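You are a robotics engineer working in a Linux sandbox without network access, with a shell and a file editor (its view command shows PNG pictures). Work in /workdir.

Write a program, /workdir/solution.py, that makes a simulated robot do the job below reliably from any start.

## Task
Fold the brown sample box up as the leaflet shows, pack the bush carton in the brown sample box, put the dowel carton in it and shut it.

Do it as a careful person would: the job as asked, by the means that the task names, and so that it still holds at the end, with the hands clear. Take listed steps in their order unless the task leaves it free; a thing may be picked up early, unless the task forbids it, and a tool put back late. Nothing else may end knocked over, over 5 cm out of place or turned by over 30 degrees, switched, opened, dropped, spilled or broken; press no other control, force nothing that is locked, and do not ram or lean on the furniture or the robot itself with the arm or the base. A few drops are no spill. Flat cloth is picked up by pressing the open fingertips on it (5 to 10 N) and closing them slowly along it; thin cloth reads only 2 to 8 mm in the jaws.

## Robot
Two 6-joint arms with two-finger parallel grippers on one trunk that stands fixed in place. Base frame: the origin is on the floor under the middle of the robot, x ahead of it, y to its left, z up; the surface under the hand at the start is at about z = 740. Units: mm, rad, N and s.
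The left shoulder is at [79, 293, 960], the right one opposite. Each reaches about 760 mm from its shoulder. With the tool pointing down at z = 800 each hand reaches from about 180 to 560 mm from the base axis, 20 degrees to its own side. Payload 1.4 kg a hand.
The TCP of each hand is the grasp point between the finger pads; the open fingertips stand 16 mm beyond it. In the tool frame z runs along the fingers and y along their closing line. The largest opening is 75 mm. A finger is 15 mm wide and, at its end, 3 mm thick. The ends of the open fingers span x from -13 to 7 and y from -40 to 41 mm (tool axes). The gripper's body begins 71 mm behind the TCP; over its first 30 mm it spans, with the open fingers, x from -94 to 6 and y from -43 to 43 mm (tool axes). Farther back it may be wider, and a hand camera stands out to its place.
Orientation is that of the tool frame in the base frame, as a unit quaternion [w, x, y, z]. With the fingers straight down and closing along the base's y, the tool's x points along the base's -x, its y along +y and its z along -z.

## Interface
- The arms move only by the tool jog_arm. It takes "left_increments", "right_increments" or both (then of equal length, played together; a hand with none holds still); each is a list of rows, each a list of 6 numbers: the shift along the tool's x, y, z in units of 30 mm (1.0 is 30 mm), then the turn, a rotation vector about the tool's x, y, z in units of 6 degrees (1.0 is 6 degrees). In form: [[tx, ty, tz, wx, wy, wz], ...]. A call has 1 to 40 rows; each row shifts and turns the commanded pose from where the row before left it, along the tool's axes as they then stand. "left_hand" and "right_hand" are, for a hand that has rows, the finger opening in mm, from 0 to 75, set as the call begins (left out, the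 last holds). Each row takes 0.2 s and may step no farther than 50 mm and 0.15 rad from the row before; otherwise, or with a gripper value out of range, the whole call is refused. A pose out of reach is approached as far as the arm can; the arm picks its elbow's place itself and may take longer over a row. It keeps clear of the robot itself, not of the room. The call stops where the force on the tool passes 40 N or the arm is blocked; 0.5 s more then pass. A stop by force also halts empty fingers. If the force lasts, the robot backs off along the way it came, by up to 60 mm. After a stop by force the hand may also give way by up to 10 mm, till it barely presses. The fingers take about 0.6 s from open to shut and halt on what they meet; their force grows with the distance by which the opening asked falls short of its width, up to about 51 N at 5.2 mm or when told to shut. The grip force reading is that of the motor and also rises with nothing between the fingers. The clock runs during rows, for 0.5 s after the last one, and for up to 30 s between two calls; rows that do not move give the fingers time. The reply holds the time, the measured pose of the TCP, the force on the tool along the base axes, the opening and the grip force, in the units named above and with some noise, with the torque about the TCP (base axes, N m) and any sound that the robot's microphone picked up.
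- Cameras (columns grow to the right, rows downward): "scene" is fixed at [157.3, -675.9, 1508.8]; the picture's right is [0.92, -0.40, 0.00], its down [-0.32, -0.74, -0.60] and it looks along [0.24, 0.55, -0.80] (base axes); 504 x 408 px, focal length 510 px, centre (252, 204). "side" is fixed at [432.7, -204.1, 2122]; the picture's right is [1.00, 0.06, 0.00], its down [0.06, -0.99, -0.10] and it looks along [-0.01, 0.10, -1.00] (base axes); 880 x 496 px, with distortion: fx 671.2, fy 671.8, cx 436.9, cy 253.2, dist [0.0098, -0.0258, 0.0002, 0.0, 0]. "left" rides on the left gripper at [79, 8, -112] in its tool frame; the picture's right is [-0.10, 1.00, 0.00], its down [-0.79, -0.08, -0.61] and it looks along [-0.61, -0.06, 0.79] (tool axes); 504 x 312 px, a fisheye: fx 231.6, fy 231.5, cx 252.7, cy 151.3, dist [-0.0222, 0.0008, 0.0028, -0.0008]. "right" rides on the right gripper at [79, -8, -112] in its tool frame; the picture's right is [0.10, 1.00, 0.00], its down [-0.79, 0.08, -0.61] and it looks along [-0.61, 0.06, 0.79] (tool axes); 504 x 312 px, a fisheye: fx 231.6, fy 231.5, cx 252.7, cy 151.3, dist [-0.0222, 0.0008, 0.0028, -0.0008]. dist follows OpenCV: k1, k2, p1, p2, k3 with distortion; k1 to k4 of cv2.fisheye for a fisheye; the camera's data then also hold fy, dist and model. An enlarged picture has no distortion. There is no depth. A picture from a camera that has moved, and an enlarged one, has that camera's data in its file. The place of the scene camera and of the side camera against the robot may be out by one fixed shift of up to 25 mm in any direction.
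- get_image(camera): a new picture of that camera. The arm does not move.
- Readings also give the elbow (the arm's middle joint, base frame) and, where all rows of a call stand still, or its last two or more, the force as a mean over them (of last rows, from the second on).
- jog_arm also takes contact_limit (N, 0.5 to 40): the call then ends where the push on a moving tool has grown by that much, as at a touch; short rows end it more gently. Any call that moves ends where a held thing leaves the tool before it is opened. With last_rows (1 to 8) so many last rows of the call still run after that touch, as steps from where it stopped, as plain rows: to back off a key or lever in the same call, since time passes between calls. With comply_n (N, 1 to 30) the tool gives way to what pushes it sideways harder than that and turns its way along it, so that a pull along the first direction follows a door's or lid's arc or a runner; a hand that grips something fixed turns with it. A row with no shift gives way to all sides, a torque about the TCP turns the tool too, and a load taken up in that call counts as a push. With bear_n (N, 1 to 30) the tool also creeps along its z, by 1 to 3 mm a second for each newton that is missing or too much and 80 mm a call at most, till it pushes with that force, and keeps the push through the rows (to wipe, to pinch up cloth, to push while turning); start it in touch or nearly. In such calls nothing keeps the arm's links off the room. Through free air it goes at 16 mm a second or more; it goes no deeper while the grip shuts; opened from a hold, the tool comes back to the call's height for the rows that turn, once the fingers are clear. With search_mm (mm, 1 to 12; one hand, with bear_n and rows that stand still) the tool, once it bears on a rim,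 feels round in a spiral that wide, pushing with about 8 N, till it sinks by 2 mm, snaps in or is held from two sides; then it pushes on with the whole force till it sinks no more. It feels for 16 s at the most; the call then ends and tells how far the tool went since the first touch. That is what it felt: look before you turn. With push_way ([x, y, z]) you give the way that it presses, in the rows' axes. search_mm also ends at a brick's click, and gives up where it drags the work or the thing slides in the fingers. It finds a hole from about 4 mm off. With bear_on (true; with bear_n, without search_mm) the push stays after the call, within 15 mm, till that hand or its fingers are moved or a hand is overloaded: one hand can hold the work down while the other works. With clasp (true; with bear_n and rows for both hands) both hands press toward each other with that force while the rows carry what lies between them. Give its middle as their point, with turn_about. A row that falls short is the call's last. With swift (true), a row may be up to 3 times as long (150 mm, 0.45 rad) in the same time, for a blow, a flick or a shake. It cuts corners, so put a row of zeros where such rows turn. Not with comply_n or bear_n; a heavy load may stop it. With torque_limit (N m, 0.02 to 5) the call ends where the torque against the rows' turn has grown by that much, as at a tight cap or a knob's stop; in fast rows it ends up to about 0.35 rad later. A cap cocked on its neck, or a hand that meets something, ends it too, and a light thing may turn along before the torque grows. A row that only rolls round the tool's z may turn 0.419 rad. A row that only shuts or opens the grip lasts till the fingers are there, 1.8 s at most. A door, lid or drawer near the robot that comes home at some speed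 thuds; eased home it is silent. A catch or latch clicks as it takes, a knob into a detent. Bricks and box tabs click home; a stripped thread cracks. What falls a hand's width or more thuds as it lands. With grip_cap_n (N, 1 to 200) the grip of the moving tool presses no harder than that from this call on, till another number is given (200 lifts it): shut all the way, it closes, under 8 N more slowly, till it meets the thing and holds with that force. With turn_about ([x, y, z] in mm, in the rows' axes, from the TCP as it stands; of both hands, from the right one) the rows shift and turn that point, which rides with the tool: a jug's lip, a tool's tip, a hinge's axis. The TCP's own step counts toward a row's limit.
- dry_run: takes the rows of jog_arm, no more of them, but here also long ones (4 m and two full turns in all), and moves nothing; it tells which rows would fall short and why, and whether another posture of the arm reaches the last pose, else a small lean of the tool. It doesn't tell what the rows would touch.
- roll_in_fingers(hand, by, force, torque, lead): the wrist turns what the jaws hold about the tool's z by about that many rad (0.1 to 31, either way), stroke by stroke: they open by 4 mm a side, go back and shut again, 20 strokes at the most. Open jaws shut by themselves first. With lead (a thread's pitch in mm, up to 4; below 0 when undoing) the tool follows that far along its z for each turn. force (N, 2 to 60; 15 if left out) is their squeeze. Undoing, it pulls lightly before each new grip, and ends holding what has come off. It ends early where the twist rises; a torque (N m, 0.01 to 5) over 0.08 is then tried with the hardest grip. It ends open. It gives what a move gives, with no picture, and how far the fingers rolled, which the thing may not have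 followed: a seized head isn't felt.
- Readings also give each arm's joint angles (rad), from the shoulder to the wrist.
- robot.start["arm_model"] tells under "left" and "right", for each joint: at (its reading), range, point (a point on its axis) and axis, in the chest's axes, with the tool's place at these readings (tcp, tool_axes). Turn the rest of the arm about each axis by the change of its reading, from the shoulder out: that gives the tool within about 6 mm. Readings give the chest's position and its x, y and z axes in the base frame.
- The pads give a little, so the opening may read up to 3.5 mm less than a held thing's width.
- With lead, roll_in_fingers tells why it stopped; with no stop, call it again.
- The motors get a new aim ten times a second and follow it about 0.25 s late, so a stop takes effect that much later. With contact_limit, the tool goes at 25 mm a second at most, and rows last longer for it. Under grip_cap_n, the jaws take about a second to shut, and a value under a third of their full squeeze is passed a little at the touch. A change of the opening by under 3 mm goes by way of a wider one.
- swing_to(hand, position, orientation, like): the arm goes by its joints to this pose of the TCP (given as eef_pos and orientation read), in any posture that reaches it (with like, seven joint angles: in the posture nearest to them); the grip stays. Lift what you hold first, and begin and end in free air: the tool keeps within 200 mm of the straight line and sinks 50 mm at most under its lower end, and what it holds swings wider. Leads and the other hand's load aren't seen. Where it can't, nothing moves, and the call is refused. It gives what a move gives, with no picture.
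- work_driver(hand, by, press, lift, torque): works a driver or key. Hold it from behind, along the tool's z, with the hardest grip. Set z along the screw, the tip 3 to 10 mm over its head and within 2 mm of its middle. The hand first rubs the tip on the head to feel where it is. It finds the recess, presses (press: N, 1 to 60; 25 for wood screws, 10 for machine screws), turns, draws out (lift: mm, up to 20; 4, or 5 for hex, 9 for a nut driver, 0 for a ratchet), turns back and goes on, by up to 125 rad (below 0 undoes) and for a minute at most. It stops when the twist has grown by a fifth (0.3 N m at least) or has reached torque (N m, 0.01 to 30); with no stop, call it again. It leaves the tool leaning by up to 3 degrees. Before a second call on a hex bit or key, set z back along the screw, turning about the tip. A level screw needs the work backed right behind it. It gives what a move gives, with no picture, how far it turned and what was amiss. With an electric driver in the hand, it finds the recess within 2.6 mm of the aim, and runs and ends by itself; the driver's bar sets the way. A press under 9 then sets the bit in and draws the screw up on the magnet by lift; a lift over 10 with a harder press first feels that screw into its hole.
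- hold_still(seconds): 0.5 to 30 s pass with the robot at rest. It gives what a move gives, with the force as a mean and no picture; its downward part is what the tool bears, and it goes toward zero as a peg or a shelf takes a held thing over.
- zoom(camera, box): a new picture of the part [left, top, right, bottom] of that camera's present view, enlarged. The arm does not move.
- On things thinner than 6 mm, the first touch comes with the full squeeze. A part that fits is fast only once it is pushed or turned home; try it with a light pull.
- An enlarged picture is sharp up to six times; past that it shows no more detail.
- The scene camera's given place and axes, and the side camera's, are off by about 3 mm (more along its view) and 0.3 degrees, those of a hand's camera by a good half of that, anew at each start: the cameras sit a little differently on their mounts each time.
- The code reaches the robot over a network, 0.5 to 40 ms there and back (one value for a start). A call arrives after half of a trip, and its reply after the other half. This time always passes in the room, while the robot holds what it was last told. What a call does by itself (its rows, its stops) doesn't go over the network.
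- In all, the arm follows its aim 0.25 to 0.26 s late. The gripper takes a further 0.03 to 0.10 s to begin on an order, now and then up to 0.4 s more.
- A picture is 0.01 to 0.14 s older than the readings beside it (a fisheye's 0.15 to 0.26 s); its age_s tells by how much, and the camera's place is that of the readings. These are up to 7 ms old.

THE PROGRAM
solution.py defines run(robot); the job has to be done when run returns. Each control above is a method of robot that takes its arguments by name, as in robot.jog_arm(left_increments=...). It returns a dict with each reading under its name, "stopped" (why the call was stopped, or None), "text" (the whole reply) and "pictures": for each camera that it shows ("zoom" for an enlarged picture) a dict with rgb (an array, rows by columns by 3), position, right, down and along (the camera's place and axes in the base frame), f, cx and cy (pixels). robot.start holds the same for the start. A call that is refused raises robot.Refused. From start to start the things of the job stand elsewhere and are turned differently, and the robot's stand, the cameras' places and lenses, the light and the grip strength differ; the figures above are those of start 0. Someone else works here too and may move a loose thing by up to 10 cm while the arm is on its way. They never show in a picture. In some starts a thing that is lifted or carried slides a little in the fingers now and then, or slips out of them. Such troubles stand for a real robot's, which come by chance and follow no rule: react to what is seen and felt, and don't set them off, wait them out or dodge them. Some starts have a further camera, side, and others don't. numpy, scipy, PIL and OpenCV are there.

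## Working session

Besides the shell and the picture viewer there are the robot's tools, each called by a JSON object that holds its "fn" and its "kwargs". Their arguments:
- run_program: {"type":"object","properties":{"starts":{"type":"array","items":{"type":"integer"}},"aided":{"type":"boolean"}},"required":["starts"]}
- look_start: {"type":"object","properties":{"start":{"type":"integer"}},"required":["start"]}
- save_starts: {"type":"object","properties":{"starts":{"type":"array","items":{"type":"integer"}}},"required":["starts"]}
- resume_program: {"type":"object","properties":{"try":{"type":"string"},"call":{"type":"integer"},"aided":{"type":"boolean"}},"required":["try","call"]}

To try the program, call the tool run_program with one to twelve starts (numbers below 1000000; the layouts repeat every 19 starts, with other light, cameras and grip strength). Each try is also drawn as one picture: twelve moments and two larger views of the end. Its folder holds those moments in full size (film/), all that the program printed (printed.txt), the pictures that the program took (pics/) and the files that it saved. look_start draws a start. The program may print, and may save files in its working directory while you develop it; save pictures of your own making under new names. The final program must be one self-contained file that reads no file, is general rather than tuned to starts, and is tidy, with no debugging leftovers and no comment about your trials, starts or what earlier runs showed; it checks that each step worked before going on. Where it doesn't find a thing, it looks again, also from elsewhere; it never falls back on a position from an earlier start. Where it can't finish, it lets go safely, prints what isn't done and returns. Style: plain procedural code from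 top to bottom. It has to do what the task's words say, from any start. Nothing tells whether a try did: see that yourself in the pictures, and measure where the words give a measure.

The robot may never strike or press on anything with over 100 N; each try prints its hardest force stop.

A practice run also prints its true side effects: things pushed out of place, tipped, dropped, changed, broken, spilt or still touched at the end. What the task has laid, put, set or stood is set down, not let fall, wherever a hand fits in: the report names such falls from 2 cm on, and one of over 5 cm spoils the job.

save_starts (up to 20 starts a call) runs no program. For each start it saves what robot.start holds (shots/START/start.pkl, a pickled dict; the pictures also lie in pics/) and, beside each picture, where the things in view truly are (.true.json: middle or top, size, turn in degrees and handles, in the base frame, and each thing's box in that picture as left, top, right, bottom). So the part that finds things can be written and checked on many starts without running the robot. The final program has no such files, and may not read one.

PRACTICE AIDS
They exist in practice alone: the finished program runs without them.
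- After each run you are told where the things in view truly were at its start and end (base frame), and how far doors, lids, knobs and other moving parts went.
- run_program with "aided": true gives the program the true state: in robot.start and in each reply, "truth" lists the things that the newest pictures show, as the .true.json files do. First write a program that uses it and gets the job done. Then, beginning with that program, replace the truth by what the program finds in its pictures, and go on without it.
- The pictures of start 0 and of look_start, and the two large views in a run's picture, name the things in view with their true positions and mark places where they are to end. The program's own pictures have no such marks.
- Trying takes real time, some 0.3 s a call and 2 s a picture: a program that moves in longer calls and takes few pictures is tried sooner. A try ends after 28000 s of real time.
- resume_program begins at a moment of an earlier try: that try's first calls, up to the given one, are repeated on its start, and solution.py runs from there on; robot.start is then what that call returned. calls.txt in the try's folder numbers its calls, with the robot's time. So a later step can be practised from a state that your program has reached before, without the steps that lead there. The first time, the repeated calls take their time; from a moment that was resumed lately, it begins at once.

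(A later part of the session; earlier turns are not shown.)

```bash
cd /workdir/dev; cat parts/b_vision.py; cat parts/c_setup.py
```

```text
# ---------------------------------------------------------------- seeing

def snap(hand):
    """A picture of the hand's camera. tint is 0 for grey and 0.5 for card; each carton's paint is 1 in its own map.
    card is 1 on card, -1 on the table, and 0 on what may hide the box: dark things and the cartons."""
    lens = S.robot.get_image(camera=real(hand))['pictures'][real(hand)]
    rgb = cv2.GaussianBlur(lens['rgb'].astype('f4'), (0, 0), 0.7) + 6
    hues, light = np.log(rgb) @ np.float32([[1, -0.6], [0, 1], [-1, -0.4]]), rgb.mean(-1)
    tint, yellow = cv2.split(hues - S.grey.setdefault(real(hand), np.median(hues[light > np.median(light)], 0)))
    bright = light > 0.5 * np.percentile(light, 85)
    paint = {'bush': -tint / 0.8, 'dowel': np.minimum(yellow / 0.28, tint)}
    card = ((abs(tint - 0.52) < 0.27) & (yellow < 0.08)).astype('f4') - (bright & (abs(tint + 0.05) < 0.25))
    for image in paint.values():
        for contour in cv2.findContours(np.uint8(image > 0.6), cv2.RETR_EXTERNAL, cv2.CHAIN_APPROX_SIMPLE)[0]:
            hull = cv2.convexHull(contour)
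            if 200 < cv2.contourArea(hull) < 20000:
                cv2.polylines(cv2.fillConvexPoly(card, hull, 0), [hull], True, 0, 5)
    u, _, vt = np.linalg.svd(np.array([lens['right'], lens['down'], lens['along']]).T)
    mount = inv(read_pose(hand)) @ np.diag([1, S.side, 1, 1]) @ pose(u @ vt, lens['position'])
    return SimpleNamespace(hand=hand, lens=lens, tint=tint, card=card, paint=paint, mount=mount,
                           joints=read_joints(hand))


def eye(view, error=None):
    e = S.error[view.hand] if error is None else error
    return true_pose(view.hand, view.joints, e) @ view.mount @ pose(rot(e[18:]), e[15:18])


def pixels(view, points):
    """Where points, given in the camera's frame, lie in its fisheye picture."""
    lens = view.lens
    r = np.hypot(points[..., 0], points[..., 1]) + 1e-9
    t = np.arctan2(r, points[..., 2])
    scale = t * np.polyval([*lens['dist'][::-1], 1], np.minimum(t * t, 2.5)) / r
    return points[..., :2] * scale[..., None] * (lens['f'], lens['fy']) + (lens['cx'] - 0.5, lens['cy'] - 0.5)


def sample(image, places):
    return cv2.remap(image, places.astype('f4'), None, cv2.INTER_LINEAR)


def onto_table(camera, points):
    """Where the rays from the camera through these points meet the table."""
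    c = camera[:3, 3]
    return c[:2] + (points[..., :2] - c[:2]) * (c[2] - TABLE) / np.maximum(c[2] - points[..., 2:], 5)


def plan_view(view, image, centre, size, cell):
    """The picture as it falls on a square of the table; rows run along y."""
    ticks = (np.arange(size) - size // 2) * cell
    x, y = np.meshgrid(centre[0] + ticks, centre[1] + ticks)
    return sample(image, pixels(view, apply(inv(eye(view)), np.stack([x, y, np.full(x.shape, TABLE)], -1))))


def rim(name):
    """Points along a panel's outline, in the middle of the card, and the outward direction at each."""
    points, outward = [], []
    outline = PANELS[name][3]
    for a, b in zip(outline, np.roll(outline, -1, 0)):
        n = int(np.ceil(np.linalg.norm(b - a) / 5))
        points += [(*p, 1.5) for p in np.linspace(a, b, n, endpoint=False)]
        outward += [(0, 0, 0)] + [np.r_[b[1] - a[1], a[0] - b[0], 0] / np.linalg.norm(b - a)] * (n - 1)
    return np.array(points), np.array(outward)


RIMS = {name: rim(name) for name in PANELS}


def silhouette(project, angles, shape):
    """The box drawn with a function that takes points of the box frame to pixels."""
    mask = np.zeros(shape, 'f4')
    frames = panel_frames(angles)
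    for name, (points, _) in RIMS.items():
        for face in project(apply(frames[name], points + [[(0, 0, -1.5)], [(0, 0, 1.5)]])):
            cv2.fillPoly(mask, [np.round(np.clip(face, -2000, 2000) * 8).astype('i4')], 1, shift=3)
    return mask


def drawn(view, M, angles):
    """The silhouette in the picture, M being the box's pose in the camera's frame."""
    return silhouette(lambda p: pixels(view, apply(M, p)), angles, view.card.shape)


def agreement(view, M, angles):
    """The share of the box's silhouette that is card in the picture, less the share that is not."""
    inside = view.card[drawn(view, M, angles) > 0]
    return inside.sum() / (abs(inside).sum() + 200)


def search(view, place, angles, shift, turns):
    """The best match of the box's silhouette within this shift and these turns of a place."""
    cell, half, reach = 5, 75, int(shift / 5)
    seen = plan_view(view, view.card, place, 2 * (half + reach) + 1, cell)
    camera, found = eye(view), []
    for turn in turns:
        box = on_table(place[0], place[1], place[2] + turn)
        mask = silhouette(lambda p: (onto_table(camera, apply(box, p)) - place[:2]) / cell + half, angles,
                          (2 * half + 1,) * 2)
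        scores = cv2.matchTemplate(seen, 2 * mask - cv2.dilate(mask, np.ones((11, 11))), cv2.TM_CCORR)
        _, score, _, spot = cv2.minMaxLoc(scores)
        found.append((score, *(place[:2] + (np.array(spot) - reach) * cell), place[2] + turn))
    return np.array(max(found)[1:])


def find_edges(view, M, angles, reach):
    """For each panel: points of its outline, where the picture shows them, and the edge's normal there."""
    mask, frames, edges = drawn(view, M, angles), panel_frames(angles), {}
    steps = np.arange(-reach - 3, reach + 3.01, 0.5)
    for name, (points, outward) in RIMS.items():
        def place(p):
            return pixels(view, apply(M @ frames[name], p))
        middle = place(points)
        normal = (place(points + np.cross(outward, (0, 0, 1))) - middle)[:, ::-1] * (1, -1)
        normal *= np.sign(((place(points + outward) - middle) * normal).sum(1, keepdims=True))
        normal /= np.linalg.norm(normal, axis=1, keepdims=True) + 1e-9
        face = np.sign(((place(points + (0, 0, 1)) - middle) * normal).sum(1, keepdims=True))
        points = points + face * (0, 0, 1.5)
        line = place(points)[:, None] + normal[:, None] * steps[:, None]
        tint, card, model = (sample(image, line) for image in (view.tint, view.card, mask))
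        drop = (tint[:, 3:-9] - tint[:, 9:-3]) * ((card[:, :-12] > 0.5) & (card[:, 12:] < -0.5))
        weight = (drop * np.exp(-(steps[6:-6] / reach) ** 2 / 2))
        weight = drop ** 2 * (abs(np.arange(drop.shape[1]) - weight.argmax(1)[:, None]) <= 2)
        offset = weight @ steps[6:-6] / (weight.sum(1) + 1e-9)
        free = (model[:, (steps >= 2) & (steps <= 5)].max(1) < 0.5) & outward.any(1)
        good = free & (drop.max(1) > 0.2) & (abs(offset) < reach - 0.5)
        if good.any():
            edges[name] = points[good], (place(points) + normal * offset[:, None])[good], normal[good]
    return edges


def fit_edges(view, model, spread, reaches):
    """Fit the unknowns of model(x) -> (box in the camera's frame, angles) to the edges in the picture."""
    x = np.zeros(len(spread))
    for reach in reaches:
        edges = find_edges(view, *model(x * spread), reach)

        def misses(x):
            M, angles = model(x * spread)
            frames = panel_frames(angles)
            return np.concatenate([((pixels(view, apply(M @ frames[name], p)) - seen) * normal).sum(1)
                                   for name, (p, seen, normal) in edges.items()] + [x])
        fit = least_squares(misses, x, loss='soft_l1', f_scale=reach / 8, max_nfev=8)
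        x = fit.x
    count = (abs(fit.fun[:-len(x)]) < 1).sum()
    covariance = np.linalg.inv(fit.jac.T @ fit.jac + np.eye(len(x))) * np.outer(spread, spread)
    return x * spread, covariance, count


def sighting(view, place):
    """The camera's pose in the flat blank's frame, its weights, and the number of edge points that fit."""
    rough = inv(on_table(*place)) @ eye(view)

    def model(x):
        return inv(rough @ pose(rot(x[3:]), x[:3])), {}
    x, covariance, count = fit_edges(view, model, np.array([25, 25, 25, 0.07, 0.07, 0.07]), (16, 10, 6, 3, 3))
    covariance += np.diag([0.4] * 3 + [0.002] * 3) ** 2
    return inv(model(x)[0]), np.linalg.cholesky(np.linalg.inv(covariance)).T, count


def calibrate(sets):
    """Fit both arms' errors to sets of sightings, each set with the blank in one place. Returns the last place."""
    middle = {hand: solve(hand, pose(facing(180), (350, y, 800)), S.joints[hand])[0]
              for hand, y in zip(HANDS, (200, -200))}

    def unpack(x):
        return (dict(zip(HANDS, x[:42].reshape(2, 21) * ARM_SPREAD)),
                x[42:].reshape(-1, 3) * (10, 10, 2) + [place for place, _ in sets])

    def misses(x):
        errors, places = unpack(x)
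        parts = [x[:42], x[42:] / 5]
        for hand, q in middle.items():
            parts.append((true_pose(hand, q, errors[hand]) - forward(hand, q)[0])[:3, 3] / (4, 6, 3))
        for place, (_, sightings) in zip(places, sets):
            parts += [weights @ difference(on_table(*place) @ camera, eye(view, errors[view.hand]))
                      for view, camera, weights in sightings]
        return np.concatenate(parts)
    fit = least_squares(misses, np.zeros(42 + 3 * len(sets)), max_nfev=10)
    fit = least_squares(misses, fit.x, loss='soft_l1', f_scale=2, max_nfev=6)
    S.error, places = unpack(fit.x)
    for hand in HANDS:
        S.goal[hand] = push(true_pose(hand, S.joints[hand]))
    return places[-1]


def measure_box(view, place, unsure):
    """The box's place and hinge angles that fit this picture, or None."""
    camera, angles = eye(view), dict(S.angles)
    M = inv(camera) @ on_table(*place)
    for name in unsure:
        def score(a):
            return (drawn(view, M, {**angles, name: a}) * view.card).sum() - 3 * abs(a - S.angles[name])
        angles[name] = max([angles[name], *range(0, 112, 6)], key=score)
    names = [name for name in PANELS if angles[name] or name in unsure]
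    spread = np.r_[[0.4] * 3, [0.003] * 3, 15, 15, 4, [8 if name in unsure else 1.5 for name in names]]

    def model(x):
        return (inv(camera @ pose(rot(x[3:6]), x[:3])) @ on_table(*place + x[6:9]),
                {**angles, **{name: angles[name] + d for name, d in zip(names, x[9:])}})
    x, _, count = fit_edges(view, model, spread, (10, 6, 3))
    if count >= 40 and agreement(view, *model(x)) > 0.85:
        return place + x[6:9], model(x)[1]
    return None


def look(hand, *unsure):
    """Find the box from where the hand is. The angles of the panels named may be far from what is expected."""
    view = snap(hand)
    for shift, turns in ((25, (0, -3, 3)), (130, range(-36, 37, 4))):
        found = measure_box(view, search(view, S.place, S.angles, shift, turns), unsure)
        if found:
            S.place = found[0]
            S.angles.update({name: found[1][name] for name in unsure})
            return True
    return False


def find_carton(view, name, centre, radius, misfit):
    """The carton's place on the table within this radius of a point, or None. misfit is an angle of view."""
    cell, camera = radius / 120, eye(view)
    paint = plan_view(view, view.paint[name], centre, 241, cell)
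    blobs = [cv2.morphologyEx(np.uint8(paint > level), cv2.MORPH_CLOSE, np.ones((5, 5))) for level in (0.36, 0.18)]
    corners = (np.indices((2, 2, 2)).reshape(3, -1).T - (0.5, 0.5, 0)) * CARTONS[name]
    turns = np.linspace(0, 2 * np.pi, 36, endpoint=False)
    directions = np.array([np.cos(turns), np.sin(turns)])
    found = []
    for contour in [c for blob in blobs for c in cv2.findContours(blob, cv2.RETR_EXTERNAL, cv2.CHAIN_APPROX_NONE)[0]]:
        if 800 < cv2.contourArea(cv2.convexHull(contour)) * cell ** 2 < 12000:
            points = (contour[:, 0] - 120) * cell + centre[:2]
            extent = (points @ directions).max(0) + cell / 3

            def misses(place):
                return (onto_table(camera, apply(on_table(*place), corners)) @ directions).max(0) - extent
            for yaw in (0, 60, 120):
                fit = least_squares(misses, (*points.mean(0), yaw), loss='soft_l1', max_nfev=15)
                distance = np.linalg.norm((*fit.x[:2], TABLE) - camera[:3, 3])
                if fit.x[0] > 220:
                    found.append(((fit.fun.std() + abs(fit.fun.mean()) / 2) / distance, *fit.x))
    return np.array(min(found)[1:]) if found and min(found)[0] < misfit else None
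# ---------------------------------------------------------------- getting ready

# Views of the whole table, the left hand's mirrored for the right: x, y, z, turn, pitch, roll.
SURVEY = ((290, 200, 990, 0, 0, 0), (290, 200, 990, 0, -30, 0), (350, 170, 900, 45, -10, 20))
SURVEY_MORE = ((330, 330, 990, 0, -15, -10), (300, 150, 980, -30, 15, 0), (380, 200, 960, 25, -20, 0))
# Views of the blank at its first station, for both hands alike: x, z, turn, pitch, roll.
CLOSE_VIEWS = ((300, 880, 0, -5, 0), (310, 830, 50, -15, 0), (350, 815, 45, 10, -22), (370, 810, 0, -35, 0),
               (350, 815, -50, 10, 22), (310, 830, -45, -15, -10))
# Places of the box (x, y, yaw) that keep the work within reach and clear of the robot and the leaflet.
FAR_SIDE_STATION = (335, -35, 180)
NEAR_SIDE_STATION = (392, -25, 175)
FRONT_STATION = (362, -25, 177)
NEAR_WING_STATION = (392, -25, 178)
LID_STATION = (372, -8, 177)
PARKING_Y = 250


def rest(*hands):
    """Out of the other hand's way."""
    travel({hand: pose(facing(180), (280, 330, 930) if hand == 'left' else (280, -380, 990)) for hand in hands})


def retreat():
    """Let go of the box and draw both hands back from the work. A carton stays in the fingers."""
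    for hand in HANDS:
        restart(hand)
        T = S.goal[hand][0]
        back = T @ pose(p=(0, 0, -50))
        try:
            if T[2, 3] < TABLE + 150:
                if not holding(hand):
                    fingers(hand, max(reading(hand, 'width'), 60), FULL_GRIP)
                move({hand: [back, raised(back, 60)]}, slack=100)
        except RuntimeError as trouble:
            print(f'could not draw back: {trouble}')
            restart(hand)


def attempt(action, *arguments):
    """Do something; if the robot stops or cannot reach, draw back and return False."""
    try:
        outcome = action(*arguments)
        return outcome is None or bool(outcome)
    except (RuntimeError, ValueError, S.robot.Refused) as trouble:
        print(f'{action.__name__}: {trouble}')
        retreat()
        return False


def survey(x, y, z, turn, pitch, roll):
    travel({hand: pose(facing(180 - s * turn, pitch, s * roll), (x, s * y, z)) for hand, s in zip(HANDS, (1, -1))},
           {hand: 75 for hand in HANDS}, still=1)
    return [snap(hand) for hand in HANDS]


def sightings(views, place):
    found = [(view, *sighting(view, search(view, place, {}, 70, (0, -6, 6)))) for view in views]
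    return [(view, camera, weights) for view, camera, weights, count in found
            if count > 70 and agreement(view, inv(camera), {}) > 0.8]


def find_blank():
    """Find the flat blank, choose the hands' parts, and calibrate the arms on it for a first time."""
    for view_pose in SURVEY + SURVEY_MORE:
        found = []
        for view in survey(*view_pose):
            for yaw in (0, 180):
                place = search(view, np.array([400, 0, yaw]), {}, 450, range(-90, 90, 5))
                found.append((sighting(view, place)[2], *place))
        count, x, y, yaw = max(found)
        if count > 150:
            break
    else:
        return False
    if np.cos(np.radians(yaw)) > 0:
        load_arms(-1)
        y, yaw = -y, 180 - yaw
    place = np.array([x, y, yaw % 360])
    views = [view for view_pose in SURVEY for view in survey(*view_pose)]
    S.sets = [(place, sightings(views, place))]
    S.place = calibrate(S.sets)
    S.cartons = {name: seen_from_afar(views, name) for name in CARTONS}
    return True


def seen_from_afar(views, name):
    for misfit in (0.015, 0.05):
        for view in views:
            place = find_carton(view, name, np.array([450, 100 * S.side]), 420, misfit)
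            if place is not None:
                return place
    return None


def seek_carton(name):
    """Look for a carton all over the table."""
    for view_pose in SURVEY + SURVEY_MORE:
        S.cartons[name] = seen_from_afar(survey(*view_pose), name)
        if S.cartons[name] is not None:
            return
    raise RuntimeError(f'the {name} carton is not to be seen')


def over_carton(place, way, height):
    azimuth, pitch = way
    return on_table(*place) @ at(facing(azimuth, pitch), (0, 0, height))


def way_to_carry(hand, places, pitches):
    """How to hold a carton so that the hand reaches all of these places, and the margin."""
    return choose(hand, lambda *way: [over_carton(place, way, z) for place in places for z in (3, 75)],
                  [(azimuth, pitch) for pitch in pitches for azimuth in (0, 180)], 3, alone=True)


def way_to_press(hand, points, force):
    """The lean and twist with which the fingertips can press on all of these points, and the margin."""
    return choose(hand, lambda *way: [w for p in points for w in (push(leaning(hand, p, *way), (0, 0, -force)),
                                                                 raised(leaning(hand, p, *way), 60))],
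                  [(lean, twist) for lean in (15, 0, 30, -15, 40, 50, 60) for twist in (0, 75, -75)], alone=True)


def see_carton(hand, name, hover):
    """Look at the carton from this pose; if it is not there, look all over. True if it lay where expected."""
    expected = S.cartons[name]
    for T in (hover, hover @ pose(spin(y=12), (-20, 0, -50))):
        travel({hand: T}, {hand: 75}, still=1)
        place = find_carton(snap(hand), name, expected, 170, 0.015)
        if place is not None:
            break
    else:
        seek_carton(name)
        return False
    place[2] += 180 * round((expected[2] - place[2]) / 180)
    S.cartons[name] = place
    return np.linalg.norm((place - expected)[:2]) < 25 and abs((place - expected)[2]) < 20


def slide(goals, ways, force, steps):
    """Press closed fingertips on things and slide them; goals(t) gives each hand's point for t from 0 to 1."""
    def tips(t):
        return {hand: leaning(hand, point, *ways[hand]) for hand, point in goals(t).items()}
    down = np.array([0, 0, -force])
    travel({hand: raised(T, 55) for hand, T in tips(0).items()}, {hand: 0 for hand in ways})
    move({hand: [raised(T, 6), push(T, down)] for hand, T in tips(0).items()}, step=12)
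    landing = {hand: apply(where(hand), TIP) - point for hand, point in goals(0).items()}
    for times in (np.arange(1, steps + 1) / steps, (1, 1), (1, 1)):
        left = {hand: (point + landing[hand] - apply(where(hand), TIP)) * (1, 1, 0) for hand, point in goals(1).items()}
        if max(map(np.linalg.norm, left.values())) < 4:
            break
        move({hand: [push(tips(t)[hand], down + 0.4 * force * d / max(np.linalg.norm(d), 6)) for t in times]
              for hand, d in left.items()}, step=50)
    move({hand: [push(T, down / 3), raised(T, 15), raised(T, 70)] for hand, T in tips(1).items()})


def draw_nearer(hand, name):
    """Slide a carton toward the hand's shoulder with the fingertips."""
    shoulder = S.arm[hand].points[0][:2]

    def goals(t):
        p = S.cartons[name][:2]
        return {hand: np.r_[p + t * (shoulder - p) * max(0.05, 1 - 420 / np.linalg.norm(shoulder - p)), TABLE + 16]}
    way, spare = way_to_press(hand, [goals(t)[hand] for t in (0, 1)], 5)
    if spare < -5:
        raise RuntimeError(f'the {name} carton is out of reach')
    if see_carton(hand, name, raised(leaning(hand, goals(0)[hand], *way), 60)):
        slide(goals, {hand: way}, 5, int(np.linalg.norm(goals(1)[hand] - goals(0)[hand]) / 14) + 2)
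        S.cartons[name] = np.r_[goals(1)[hand][:2], S.cartons[name][2]]


def holding(hand):
    """Whether a carton that was taken up is still in the fingers."""
    if S.held[hand] and abs(reading(hand, 'width') - CARTONS[S.held[hand]][1] + 1) > 4:
        S.held[hand] = None
    return bool(S.held[hand])


def pick(hand, name, way, floor=0):
    """Take the carton up from where it lies. False if it had moved or is not in the fingers."""
    if not see_carton(hand, name, over_carton(S.cartons[name], way, 75)):
        return False
    place, width = S.cartons[name], CARTONS[name][1]
    room = 16 if floor else 30
    move({hand: [over_carton(place, way, 65), over_carton(place, way, 30),
                 push(over_carton(place, way, floor + 2), (0, 0, -2))]}, {hand: width + room}, step=18)
    z = min(apply(where(hand), TIP)[2] - TABLE, floor + 6)
    move({hand: over_carton(place, way, z + 3)}, {hand: width - 9}, step=2, still=3)
    S.held[hand], S.taken = name, (way, floor)
    if holding(hand):
        move({hand: over_carton(place, way, 85 if floor else 30)}, step=12)
    if not holding(hand):
        move({hand: over_carton(place, way, 85)}, {hand: width + room})
    return holding(hand)


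def set_down(hand, name, place, way, floor=0):
    """Lower the held carton until it bears on what is under it, and let go."""
    low = over_carton(place, way, floor + 4)
    move({hand: [raised(low, 10), push(low, (0, 0, -2))]}, step=12)
    if apply(where(hand), TIP)[2] > TABLE + floor + 17:
        raise RuntimeError(f'the {name} carton does not go down')
    move({hand: raised(low, 1)}, {hand: CARTONS[name][1] + 14}, still=1)
    S.held[hand], S.cartons[name] = None, np.array(place, float)
    move({hand: raised(low, 85)})


def parked(place):
    """Clear of the blank at all of its stations, and in the left hand's easy reach."""
    half = 43 * abs(np.sin(np.radians(place[2]))) + 24 * abs(np.cos(np.radians(place[2])))
    return place[1] - half > max(PARKING_Y, blank_top()) - 32 and place[0] > 280 and span('left', (*place[:2], 0)) < 450


def blank_top():
    """A carton at this y or beyond is clear of the blank as it now lies."""
    corners = np.concatenate([outline for *_, outline in PANELS.values()])
    return apply(on_table(*S.place), np.c_[corners, np.zeros(len(corners))])[:, 1].max() + 55


def move_carton(name):
    """One step toward the parking place. A carton on the right is first put where the left hand gets at it."""
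    place, other = S.cartons[name], S.cartons['dowel' if name == 'bush' else 'bush']
    hand = 'left' if place[1] > -60 else 'right'
    slots = [(x, max(PARKING_Y, blank_top()), 0) for x in range(310, 490, 10)] if hand == 'left' else [(285, -15, 90)]
    slot = max(slots, key=lambda slot: min(np.linalg.norm(slot[:2] - other[:2]), 110))
    options = [(way_to_carry(hand, (place, goal), (0, -12, 12)), goal) for goal in (slot, np.add(slot, (0, 0, 180)))]
    (way, spare), slot = max(options, key=lambda option: (min(option[0][1], 3), -abs(option[0][0][1])))
    if spare < 0:
        draw_nearer(hand, name)
    elif holding(hand) or pick(hand, name, way):
        travel({hand: over_carton(slot, way, 45)})
        if holding(hand):
            set_down(hand, name, slot, way)
        else:
            seek_carton(name)
    if hand == 'right':
        rest(hand)


def park_cartons():
    """Bring both cartons out of the blank's way, to where the left hand can pack them later."""
    for _ in range(14):
        for name in CARTONS:
            if S.cartons[name] is None and not attempt(seek_carton, name):
                return False
        waiting = [name for name, place in S.cartons.items() if not parked(place)]
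        if not waiting:
            return True
        attempt(move_carton, min(waiting, key=lambda name: S.cartons[name][0]))
    return False


def drag(station):
    """Slide the blank toward a station with both hands, aiming beyond it since the fingertips creep on the card.
    Where one hand cannot get at it, the other brings it nearer first."""
    beyond = np.clip(0.3 * (station - S.place), (-15, -25, -4), (15, 25, 4))
    start, goal = on_table(*S.place), on_table(*station + beyond)

    def best(hand, spots, end):
        options = [(*way_to_press(hand, [apply(box, spot) for box in (start, end)], 8), spot) for spot in spots]
        return max(options, key=lambda option: (min(option[1], 3), -max(abs(option[0][0]), 30)))
    plans = {'left': best('left', [(0, -115, 2), (0, -165, 2), (-55, -115, 2)], goal),
             'right': best('right', [(0, 230, 2), (0, 180, 2), (-55, 180, 2)], goal)}
    for hand, (way, spare, _) in plans.items():
        if spare < 0 or way[0] > 40:
            goal = on_table(station[0] + 20, station[1] - (80 if hand == 'left' else -10), S.place[2])
            plans = {OTHER[hand]: best(OTHER[hand], [(0, 50, 2), (0, 0, 2), (0, 100, 2)], goal)}
            rest(hand)
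            break

    def goals(t):
        box = on_table(*S.place + t * (place_of(goal) - S.place))
        return {hand: apply(box, spot) for hand, (_, _, spot) in plans.items()}
    longest = max(np.linalg.norm(goals(1)[hand] - goals(0)[hand]) for hand in plans)
    slide(goals, {hand: plan[0] for hand, plan in plans.items()}, 8, int(longest / 13) + 2)
    S.place = place_of(goal)


def overlook(*unsure):
    """Find the box from high above, with one hand or the other."""
    for hand, y, pitch in (('right', -70, -5), ('left', 120, -5), ('right', -200, -20), ('left', 30, -20)):
        rest(OTHER[hand])
        p = (np.clip(S.place[0] - 50, 270, 380), y, 1000 if S.angles['back'] > 10 else 950)
        travel({hand: pose(facing(homeward(hand, p), pitch), p)}, None if holding(hand) else {hand: 75}, still=1)
        if look(hand, *unsure):
            return
    raise RuntimeError('the box is not to be seen')


def crease_frame(name):
    """On a crease, with x across it toward the panel's edge and z up."""
    parent, point, (ax, ay), _ = PANELS[name]
    frame = pose(spin(z=np.degrees(np.arctan2(ax, -ay))), (*point, 0))
    return on_table(*S.place) @ panel_frames(S.angles)[parent] @ frame


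def inner_tip(way, opening):
    lean, _, camera = way
    return np.array([5 if lean > 0 else -8 if lean < 0 else 0, -camera * opening / 2, 16])


def astride(crease, way, roll, opening, x, z, press=0, share=1, shove=0):
    """Fingers closing across a crease and rolled inward, the inner tip at (x, z); share is its part of the press.
    A way is the tool's lean toward its camera, its place along the crease, and the side its camera is on."""
    lean, along, camera = way
    tip = inner_tip(way, opening)
    T = crease @ at(spin(y=-roll) @ facing(90 * camera, -lean), (x, along, z), tip)
    return push(T, crease[:3, :3] @ (-shove, 0, -press), tip * (1, share, 1))


def carry(station):
    """Pinch a standing side and slide the box to a station."""
    shift = on_table(*station) @ inv(on_table(*S.place))

    def pinch(name, way, z, moved=np.eye(4)):
        tilt = 90 - S.angles[name]
        return astride(moved @ crease_frame(name), way, -tilt, 0, 28 * np.tan(np.radians(tilt)), z)
    options = [(name, (lean, along, camera)) for lean in (0, 15, -15, 30, -30) for name in ('near side', 'far side')
               if S.angles[name] > 65 for along, camera in ((-25, 1), (-25, -1), (25, 1), (25, -1))]
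    plans = {hand: choose(hand, lambda *option: [pinch(*option, z, moved) for moved in (np.eye(4), shift) for z in (30, 90)],
                          options, alone=True) for hand in ('right', 'left')}
    hand = max(plans, key=lambda hand: min(plans[hand][1], 5))
    option = plans[hand][0]
    rest(OTHER[hand])
    travel({hand: pinch(*option, 90)[0]}, {hand: 45})
    move({hand: pinch(*option, 30)}, step=18)
    fingers(hand, 0, 20)
    move({hand: pinch(*option, 30, shift)}, step=10, turn=2.5, still=1)
    fingers(hand, 45, FULL_GRIP)
    move({hand: pinch(*option, 90, shift)})
    S.place = np.array(station, float)


def near_station(station, shift, turn):
    return np.linalg.norm((S.place - station)[:2]) < shift and abs(S.place[2] - station[2]) < turn


def bring_to(station, shift=12, turn=3):
    for _ in range(5):
        if near_station(station, shift, turn):
            return True
        attempt(carry if S.angles['far side'] > 65 else drag, station)
        attempt(overlook)
    return near_station(station, shift, turn)


def lay_out_blank():
    """Slide the blank in front of the robot, and calibrate the arms on it from close by."""
    if not (attempt(overlook) and bring_to(FAR_SIDE_STATION, 18, 5)):
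        return False
    views = []
    for x, z, turn, pitch, roll in CLOSE_VIEWS:
        places = {'left': (x, 100, z), 'right': (x, -215, z)}
        travel({hand: pose(facing(homeward(hand, p) + turn, pitch, roll), p) for hand, p in places.items()},
               {hand: 75 for hand in HANDS}, still=1)
        views += [snap(hand) for hand in HANDS]
    found = sightings(views, S.place)
    if min(sum(view.hand == hand for view, *_ in found) for hand in HANDS) < 3:
        return False
    S.place = calibrate(S.sets + [(S.place, found)])
    return True
```

```bash
cd /workdir/dev; cat parts/d_fold.py
```

```text
# ---------------------------------------------------------------- folding
# A crease that is held at an angle springs back to about 0.63 * (angle - 10), so each panel is folded too far.

# Panels that are raised from the table. name: (hand, width, places along the crease and sides for the camera)
CREASES = {'far side': ('right', 55.3, ((-30, 1), (-30, -1), (-10, 1), (-10, -1))),
           'near side': ('right', 55.3, ((40, 1), (40, -1), (55, 1), (55, -1))),
           'inner': ('left', 53.7, ((20, 1), (-20, -1), (0, 1), (0, -1))),
           'far wing': ('right', 47.2, ((-220, 1), (-220, -1))),
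           'near wing': ('right', 47.2, ((220, 1), (220, -1))),
           'flap': ('right', 46.7, ((35, 1), (-35, -1)))}


def springs_back_to(angle):
    return 0.63 * (angle - 10)


def needed_for(rest_angle):
    return rest_angle / 0.63 + 10


def fingertips(hand, crease, way):
    """(x, z) of the inner and of the outer fingertip in the crease's frame."""
    width = reading(hand, 'width')
    return apply(inv(crease) @ where(hand), [inner_tip(way, width), inner_tip(way, -width)])[:, ::2]


def way_across(name, stances, leans=(0, 15, 25, -15)):
    """The tool's lean, its place along the crease and the camera's side, such that these stances are reached."""
    hand, _, places = CREASES[name]
    crease = crease_frame(name)
    return choose(hand, lambda *way: [astride(crease, way, *stance) for stance in stances],
                  [(lean, *place) for lean in leans for place in places])


def lift(name, leans):
    """Squeeze the panel between its edge and a fingertip anchored at the crease, and roll it up about that tip.
    The crease is stiffest at about 15 degrees; there the hand presses hardest, shoves inward and tightens."""
    hand, width, _ = CREASES[name]
    way, _ = way_across(name, [(42, 50, 0, 0, 7), (0, 63, 0, 75), (0, 60, 0, 0, 18), (25, 50, 0, 0, 11)], leans)
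    crease, angle = crease_frame(name), S.angles[name]
    extent = width * np.cos(np.radians(angle))

    def stance(*numbers):
        return astride(crease, way, *numbers)

    def both_down(x, z, press=0, share=0):
        return stance(-np.degrees(2.5 / extent), extent + 9, x, z, press, share)
    travel({hand: stance(0, extent + 9, -4, 75)[0]}, {hand: extent + 9})
    move({hand: both_down(-4, 9)}, step=15, still=1)
    trim(hand)
    move({hand: [both_down(-4, 3), both_down(-4, 2, 4)]}, step=3)
    x, z = fingertips(hand, crease, way)[0]
    move({hand: both_down(x, z, 17, 0.6)})
    for opening in extent + 1 - 3.2 * np.arange(4):
        fingers(hand, opening)
        if reading(hand, 'gripper_force') > 4:
            break
    x = fingertips(hand, crease, way)[0, 0]
    for roll, press, shove, squeeze in ((0, 20, 1, 0), (6, 20, 4, 12), (14, 20, 4, 12), (25, 17.5, 3, 11),
                                        (33, 14, 2, 9), (42, 11, 1, 6)):
        if reading(hand, 'gripper_force') < squeeze:
            opening, x = opening - 3.2, x + 1
        move({hand: stance(roll, opening + 2, x, z, press, 1, shove)}, {hand: opening}, turn=3.5)
        reached = roll + np.degrees(np.arccos(min(1, (reading(hand, 'width') + 2) / width))) - 6
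        slipped = angle < 15 and roll > 10 and reading(hand, 'gripper_force') < 1.5
        if slipped or reached > 78:
            break
    if not slipped:
        wait(3)
    x = fingertips(hand, crease, way)[0, 0]
    move({hand: stance(roll, 70, x - 5, 2.5, 4)}, {hand: 70}, still=1)
    S.bias[hand] = np.zeros(6)
    move({hand: [stance(roll, 70, x - 5, 8), stance(0.7 * roll, 70, x - 13, 20), stance(0, 70, x - 17, 80)]})
    S.angles[name] = max(angle, springs_back_to(reached))


def bend(name, most):
    """Pinch the half-raised panel upright, and roll it on over the crease as far as the arm can."""
    hand, width, _ = CREASES[name]
    crease, extent = crease_frame(name), width * np.cos(np.radians(S.angles[name]))

    def pinch(roll, depth, press=0):
        return roll, 0, -depth * np.sin(np.radians(roll)), 1.5 + depth * np.cos(np.radians(roll)), press
    for roll in most - np.arange(0, 20, 5):
        way, spare = way_across(name, [pinch(roll, 17, 6), (0, 0, extent / 2, 80), pinch(0, 15, 2), pinch(roll / 2, 16, 3)])
        if spare > -8:
            break

    def stance(*numbers):
        return astride(crease, way, *numbers)
    travel({hand: stance(0, 0, extent / 2 + 1, 82)[0]}, {hand: extent + 22})
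    move({hand: stance(0, 0, extent / 2 + 1, 16.5)}, step=15)
    move({hand: stance(*pinch(0, 15, 2))}, {hand: 0}, 15, step=5, still=4)
    move({hand: [stance(*pinch(roll / 2, 16, 3)), stance(*pinch(roll, 17, 6))]}, {hand: 0}, 25, turn=4.5)
    wait(7)
    S.angles[name] = max(S.angles[name], springs_back_to(85 + roll))
    back = min(S.angles[name] - 87, -3)
    move({hand: stance(*pinch(max(back, -15), 16, 1))}, turn=6)
    fingers(hand, 45 - back, FULL_GRIP)
    move({hand: stance(0, 0, -back / 2, 85)})


def flatten(name, angle):
    """Anchor one fingertip well inside a standing panel, and close the other finger down on it."""
    hand, width, _ = CREASES[name]
    crease, x = crease_frame(name), -width - 8
    way, _ = way_across(name, [(8, 75, x, 80), (8, 75, x, 2, 12), (30, 60, x, 2, 12)])

    def stance(*numbers):
        return astride(crease, way, *numbers)
    travel({hand: stance(6, 75, x + 12, 80)[0]}, {hand: 75})
    move({hand: [stance(6, 75, x + 12, 30), stance(8, 75, x, 10), stance(8, 75, x, 2, 12)]}, step=15)
    move({hand: stance(30, 75, x, 2, 12)}, turn=4.5)
    for opening in (65, 55, 45, 37, 30, 25, 21, 17, 13):
        move({hand: stance(30, opening, x - 3, 2, 12)}, {hand: opening})
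        inner, outer = fingertips(hand, crease, way)
        if np.degrees(np.arctan2(outer[1] - inner[1] + 3, outer[0])) > angle - 2:
            break
    wait(7)
    S.angles[name] = max(S.angles[name], springs_back_to(angle))
    for opening in (opening + 12, opening / 2 + 43, 75):
        move({hand: stance(30, opening, x + 2, 2, 8)}, {hand: opening})
    move({hand: [stance(15, 75, x + 5, 8), stance(6, 75, x + 14, 30), stance(0, 75, x + 16, 85)]}, step=15)


def inspect(name):
    """Look at a panel from the side on which its edge stands out against the table."""
    hand = CREASES[name][0]
    stance = (0, 0, 45 if S.angles[name] < 55 else -35, 90)
    way, _ = way_across(name, [stance, (0, 60, 0, 0, 14)])
    travel({hand: astride(crease_frame(name), way, *stance)[0]}, {hand: 75}, still=1)
    if not look(hand, name):
        overlook(name)


def raise_panel(name, station, least, roll):
    """Work on a panel until it rests at the least angle or more; roll is how far the hand may lie over."""
    rest(OTHER[CREASES[name][0]])
    aim, leans = least + 4, (0, 15, -15, 25)
    for _ in range(24):
        if not attempt(inspect, name):
            continue
        angle = S.angles[name]
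        if angle >= least:
            return True
        if not near_station(station, 20, 5):
            bring_to(station)
            rest(OTHER[CREASES[name][0]])
        elif angle < 30 or not roll:
            attempt(lift, name, leans)
            leans = leans if S.angles[name] > angle + 8 else leans[1:] + leans[:1]
        elif angle < 66:
            attempt(bend, name, roll)
        else:
            attempt(flatten, name, needed_for(aim))
            aim += 3
    return False


def fold_sides():
    return (raise_panel('far side', FAR_SIDE_STATION, 85, 55) and bring_to(NEAR_SIDE_STATION)
            and raise_panel('near side', NEAR_SIDE_STATION, 85, 45))


def hold_down(hand, T, force):
    """Press the blank on the table with the closed fingertips."""
    travel({hand: raised(T, 70)}, {hand: 0})
    move({hand: [raised(T, 8), push(T, (0, 0, -force))]}, step=20)


def lift_off(hand):
    T = S.goal[hand][0]
    move({hand: [raised(T, 4), raised(T, 70)]})


def fold_ear(hand, name, angle):
    """Fork the ear from above and twist it round its upright crease."""
    side = PANELS[name][0]
    outward, end = np.sign(PANELS[name][3].mean(0))
    box, start, standing = on_table(*S.place), S.angles[name], S.angles[side]

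    def fork(way, ear, wall=85, up=0):
        camera, pitch = way
        x, z = np.array([0, end * camera, 0]), np.array([-outward, 0, 0])
        R = spin(x=end * max(0, 20 - ear)) @ spin(z=outward * end * pitch) @ np.array([x, np.cross(z, x), z]).T
        frame = box @ panel_frames({side: wall, name: ear})[name]
        return raised(frame @ at(R, (outward * 120.8, end * (116.8 + 1.5 * camera), 1.5)), up)
    way, _ = choose(hand, lambda *way: [fork(way, start, standing, 64)] + [fork(way, a) for a in np.linspace(start, angle, 6)],
                    [(-1, 0), (1, 20), (-1, 15), (1, 30), (-1, -15), (1, 10), (-1, 30), (1, 40)])
    travel({hand: fork(way, start, standing, 64)}, {hand: 36})
    move({hand: fork(way, start, standing)}, step=20)
    fingers(hand, 4)
    move({hand: [fork(way, a) for a in np.linspace(start + 10, angle, 10)]})
    wait(7)
    S.angles[name] = springs_back_to(angle)
    move({hand: [fork(way, a) for a in np.linspace(angle - 10, S.angles[name], 5)]}, {hand: 12})
    fingers(hand, 20)
    move({hand: fork(way, S.angles[name], up=64)})


def look_along(hand, y, *unsure):
    """Look at the box from over its middle line, from the hand's own end."""
    T = on_table(*S.place) @ at(facing(90 if hand == 'right' else -90), (0, y, 105))
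    travel({hand: T}, {hand: 75}, still=1)
    if not look(hand, *unsure):
        overlook(*unsure)


def fold_ear_pair(end, hand, spot, angle):
    """Fold both ears at one end, while the other hand holds the blank at a spot near its other end."""
    holder, names = OTHER[hand], [f'near {end} ear', f'far {end} ear']

    def fold(name):
        p = apply(on_table(*S.place), spot)
        way, _ = choose(holder, lambda *way: [push(leaning(holder, p, *way), (0, 0, -12)), raised(leaning(holder, p, *way), 70)],
                        [(lean, twist) for lean in (32, 22) for twist in (0, 35, -35)], alone=True)
        hold_down(holder, leaning(holder, p, *way), 12)
        fold_ear(hand, name, angle)
        lift_off(holder)
    rest(holder)
    for _ in range(7):
        if not attempt(look_along, hand, -110 * np.sign(spot[1]), *names):
            continue
        waiting = [name for name in names if S.angles[name] < 65]
        if not waiting:
            return True
        if near_station(FRONT_STATION, 20, 5):
            attempt(fold, waiting[0])
        else:
            bring_to(FRONT_STATION)
    return False


def fold_ears():
    """The inner wall gets its first crease in between, while the front ears are still out of the way."""
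    return (bring_to(FRONT_STATION) and fold_ear_pair('back', 'right', (0, -170, 2), 155)
            and raise_panel('inner', FRONT_STATION, 30, 0) and fold_ear_pair('front', 'left', (0, 220, 2), 140))


FRONT_WAY = (-22, 48, 1)


def at_front(*numbers):
    return astride(crease_frame('front'), FRONT_WAY, *numbers)


def cage_front():
    """Sweep the front wall up, then fork it and fold the inner wall down over the ears. False if it got away."""
    move({'left': [at_front(roll, 0, x, z, 0, 1, shove) for roll, x, z, shove in
                   ((-35, 135, 6, 0), (-35, 95, 6, 0), (-35, 80, 35, 0), (-35, 50, 68, 1), (-35, 28, 63, 2),
                    (-30, 12, 60, 3), (-30, 3, 57, 3))]}, step=12)
    wait(6)
    move({'left': [at_front(-20, 0, 0, 73, 0, 1, 1), at_front(-15, 0, -14, 80)]}, step=10)
    move({'left': at_front(-15, 60, -14, 80)}, {'left': 60}, step=10, still=1)
    move({'left': at_front(-45, 60, -17, 80)}, turn=5)
    move({'left': at_front(-48, 43, -26, 76)}, {'left': 43}, step=4)
    move({'left': [at_front(-np.degrees(r), 43, 2 - 43 * np.cos(r), 42 + 43 * np.sin(r))
                   for r in np.radians((36, 24, 12, 0))]}, turn=4)
    for press in (4, 8, 12, 16):
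        move({'left': at_front(0, 43, -40, 24, press)}, step=8, still=1)
        x, z = fingertips('left', crease_frame('front'), FRONT_WAY)[0]
        if x > -26 or z < 43:
            break
    return x < -26 and z < 55


def lock_front():
    """Squeeze the two walls together, and rock the tabs into their slots with the gripper's body on the wall."""
    def bear(force, roll=0):
        return push(at_front(roll, 10, -8.5, 15)[0], (0, 0, -force), (-90, 0, -71))
    for opening in (33, 30, 27, 27, 27):
        move({'left': at_front(0, 10, -8.5, 13, 4)}, {'left': 0}, step=8, still=4)
        if not 12 < reading('left', 'width') < 32:
            break
        move({'left': at_front(0, opening, 3 - opening, 12, 4)}, {'left': opening}, step=8, still=2)
    heard = ''
    for _ in range(3 if 6 < reading('left', 'width') < 12 else 0):
        move({'left': bear(0)}, {'left': 7.5}, still=3)
        move({'left': bear(20)}, still=4)
        for roll in (4, -3, 6, -3, 0):
            move({'left': bear(20, roll)}, turn=3, still=2)
            heard += S.reply['text']
        move({'left': bear(20)}, {'left': 16}, still=4)
        heard += S.reply['text']
        move({'left': bear(0)})
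        heard += S.reply['text']
        if heard.count('click') >= 2:
            return True
    return False


def roll_front():
    """Roll the front wall over the ears while the right hand holds the floor down. True if both tabs clicked."""
    travel({'left': at_front(-35, 0, 140, 70)[0]}, {'left': 0})
    hold_down('right', on_table(*S.place) @ at(facing(90, -42), (0, 45, 2)), 14)
    caged = cage_front()
    locked = caged and lock_front()
    move({'left': at_front(0, 60, -45, 14 if caged else 60)}, {'left': 60}, still=2)
    move({'left': at_front(-15, 60, -45, 100)})
    lift_off('right')
    return locked


def fold_front():
    for _ in range(4):
        if bring_to(FRONT_STATION, 20, 5) and attempt(roll_front):
            S.angles.update({'near side': 89, 'far side': 89, 'near front ear': 90, 'far front ear': 90,
                             'front': 90, 'top': 80, 'inner': 100})
        else:
            S.angles.update(front=50, top=2, inner=48)
        rest('right')
        if attempt(look_along, 'left', -110, 'front') and S.angles['front'] > 82:
            return True
    return False


def crease_lid():
    """The lid's wings and flap can only be creased while the lid lies on the table."""
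    return (raise_panel('far wing', FRONT_STATION, 86, 60) and bring_to(NEAR_WING_STATION)
            and raise_panel('near wing', NEAR_WING_STATION, 86, 46) and bring_to(LID_STATION, 20, 5)
            and raise_panel('flap', LID_STATION, 38, 0))
```

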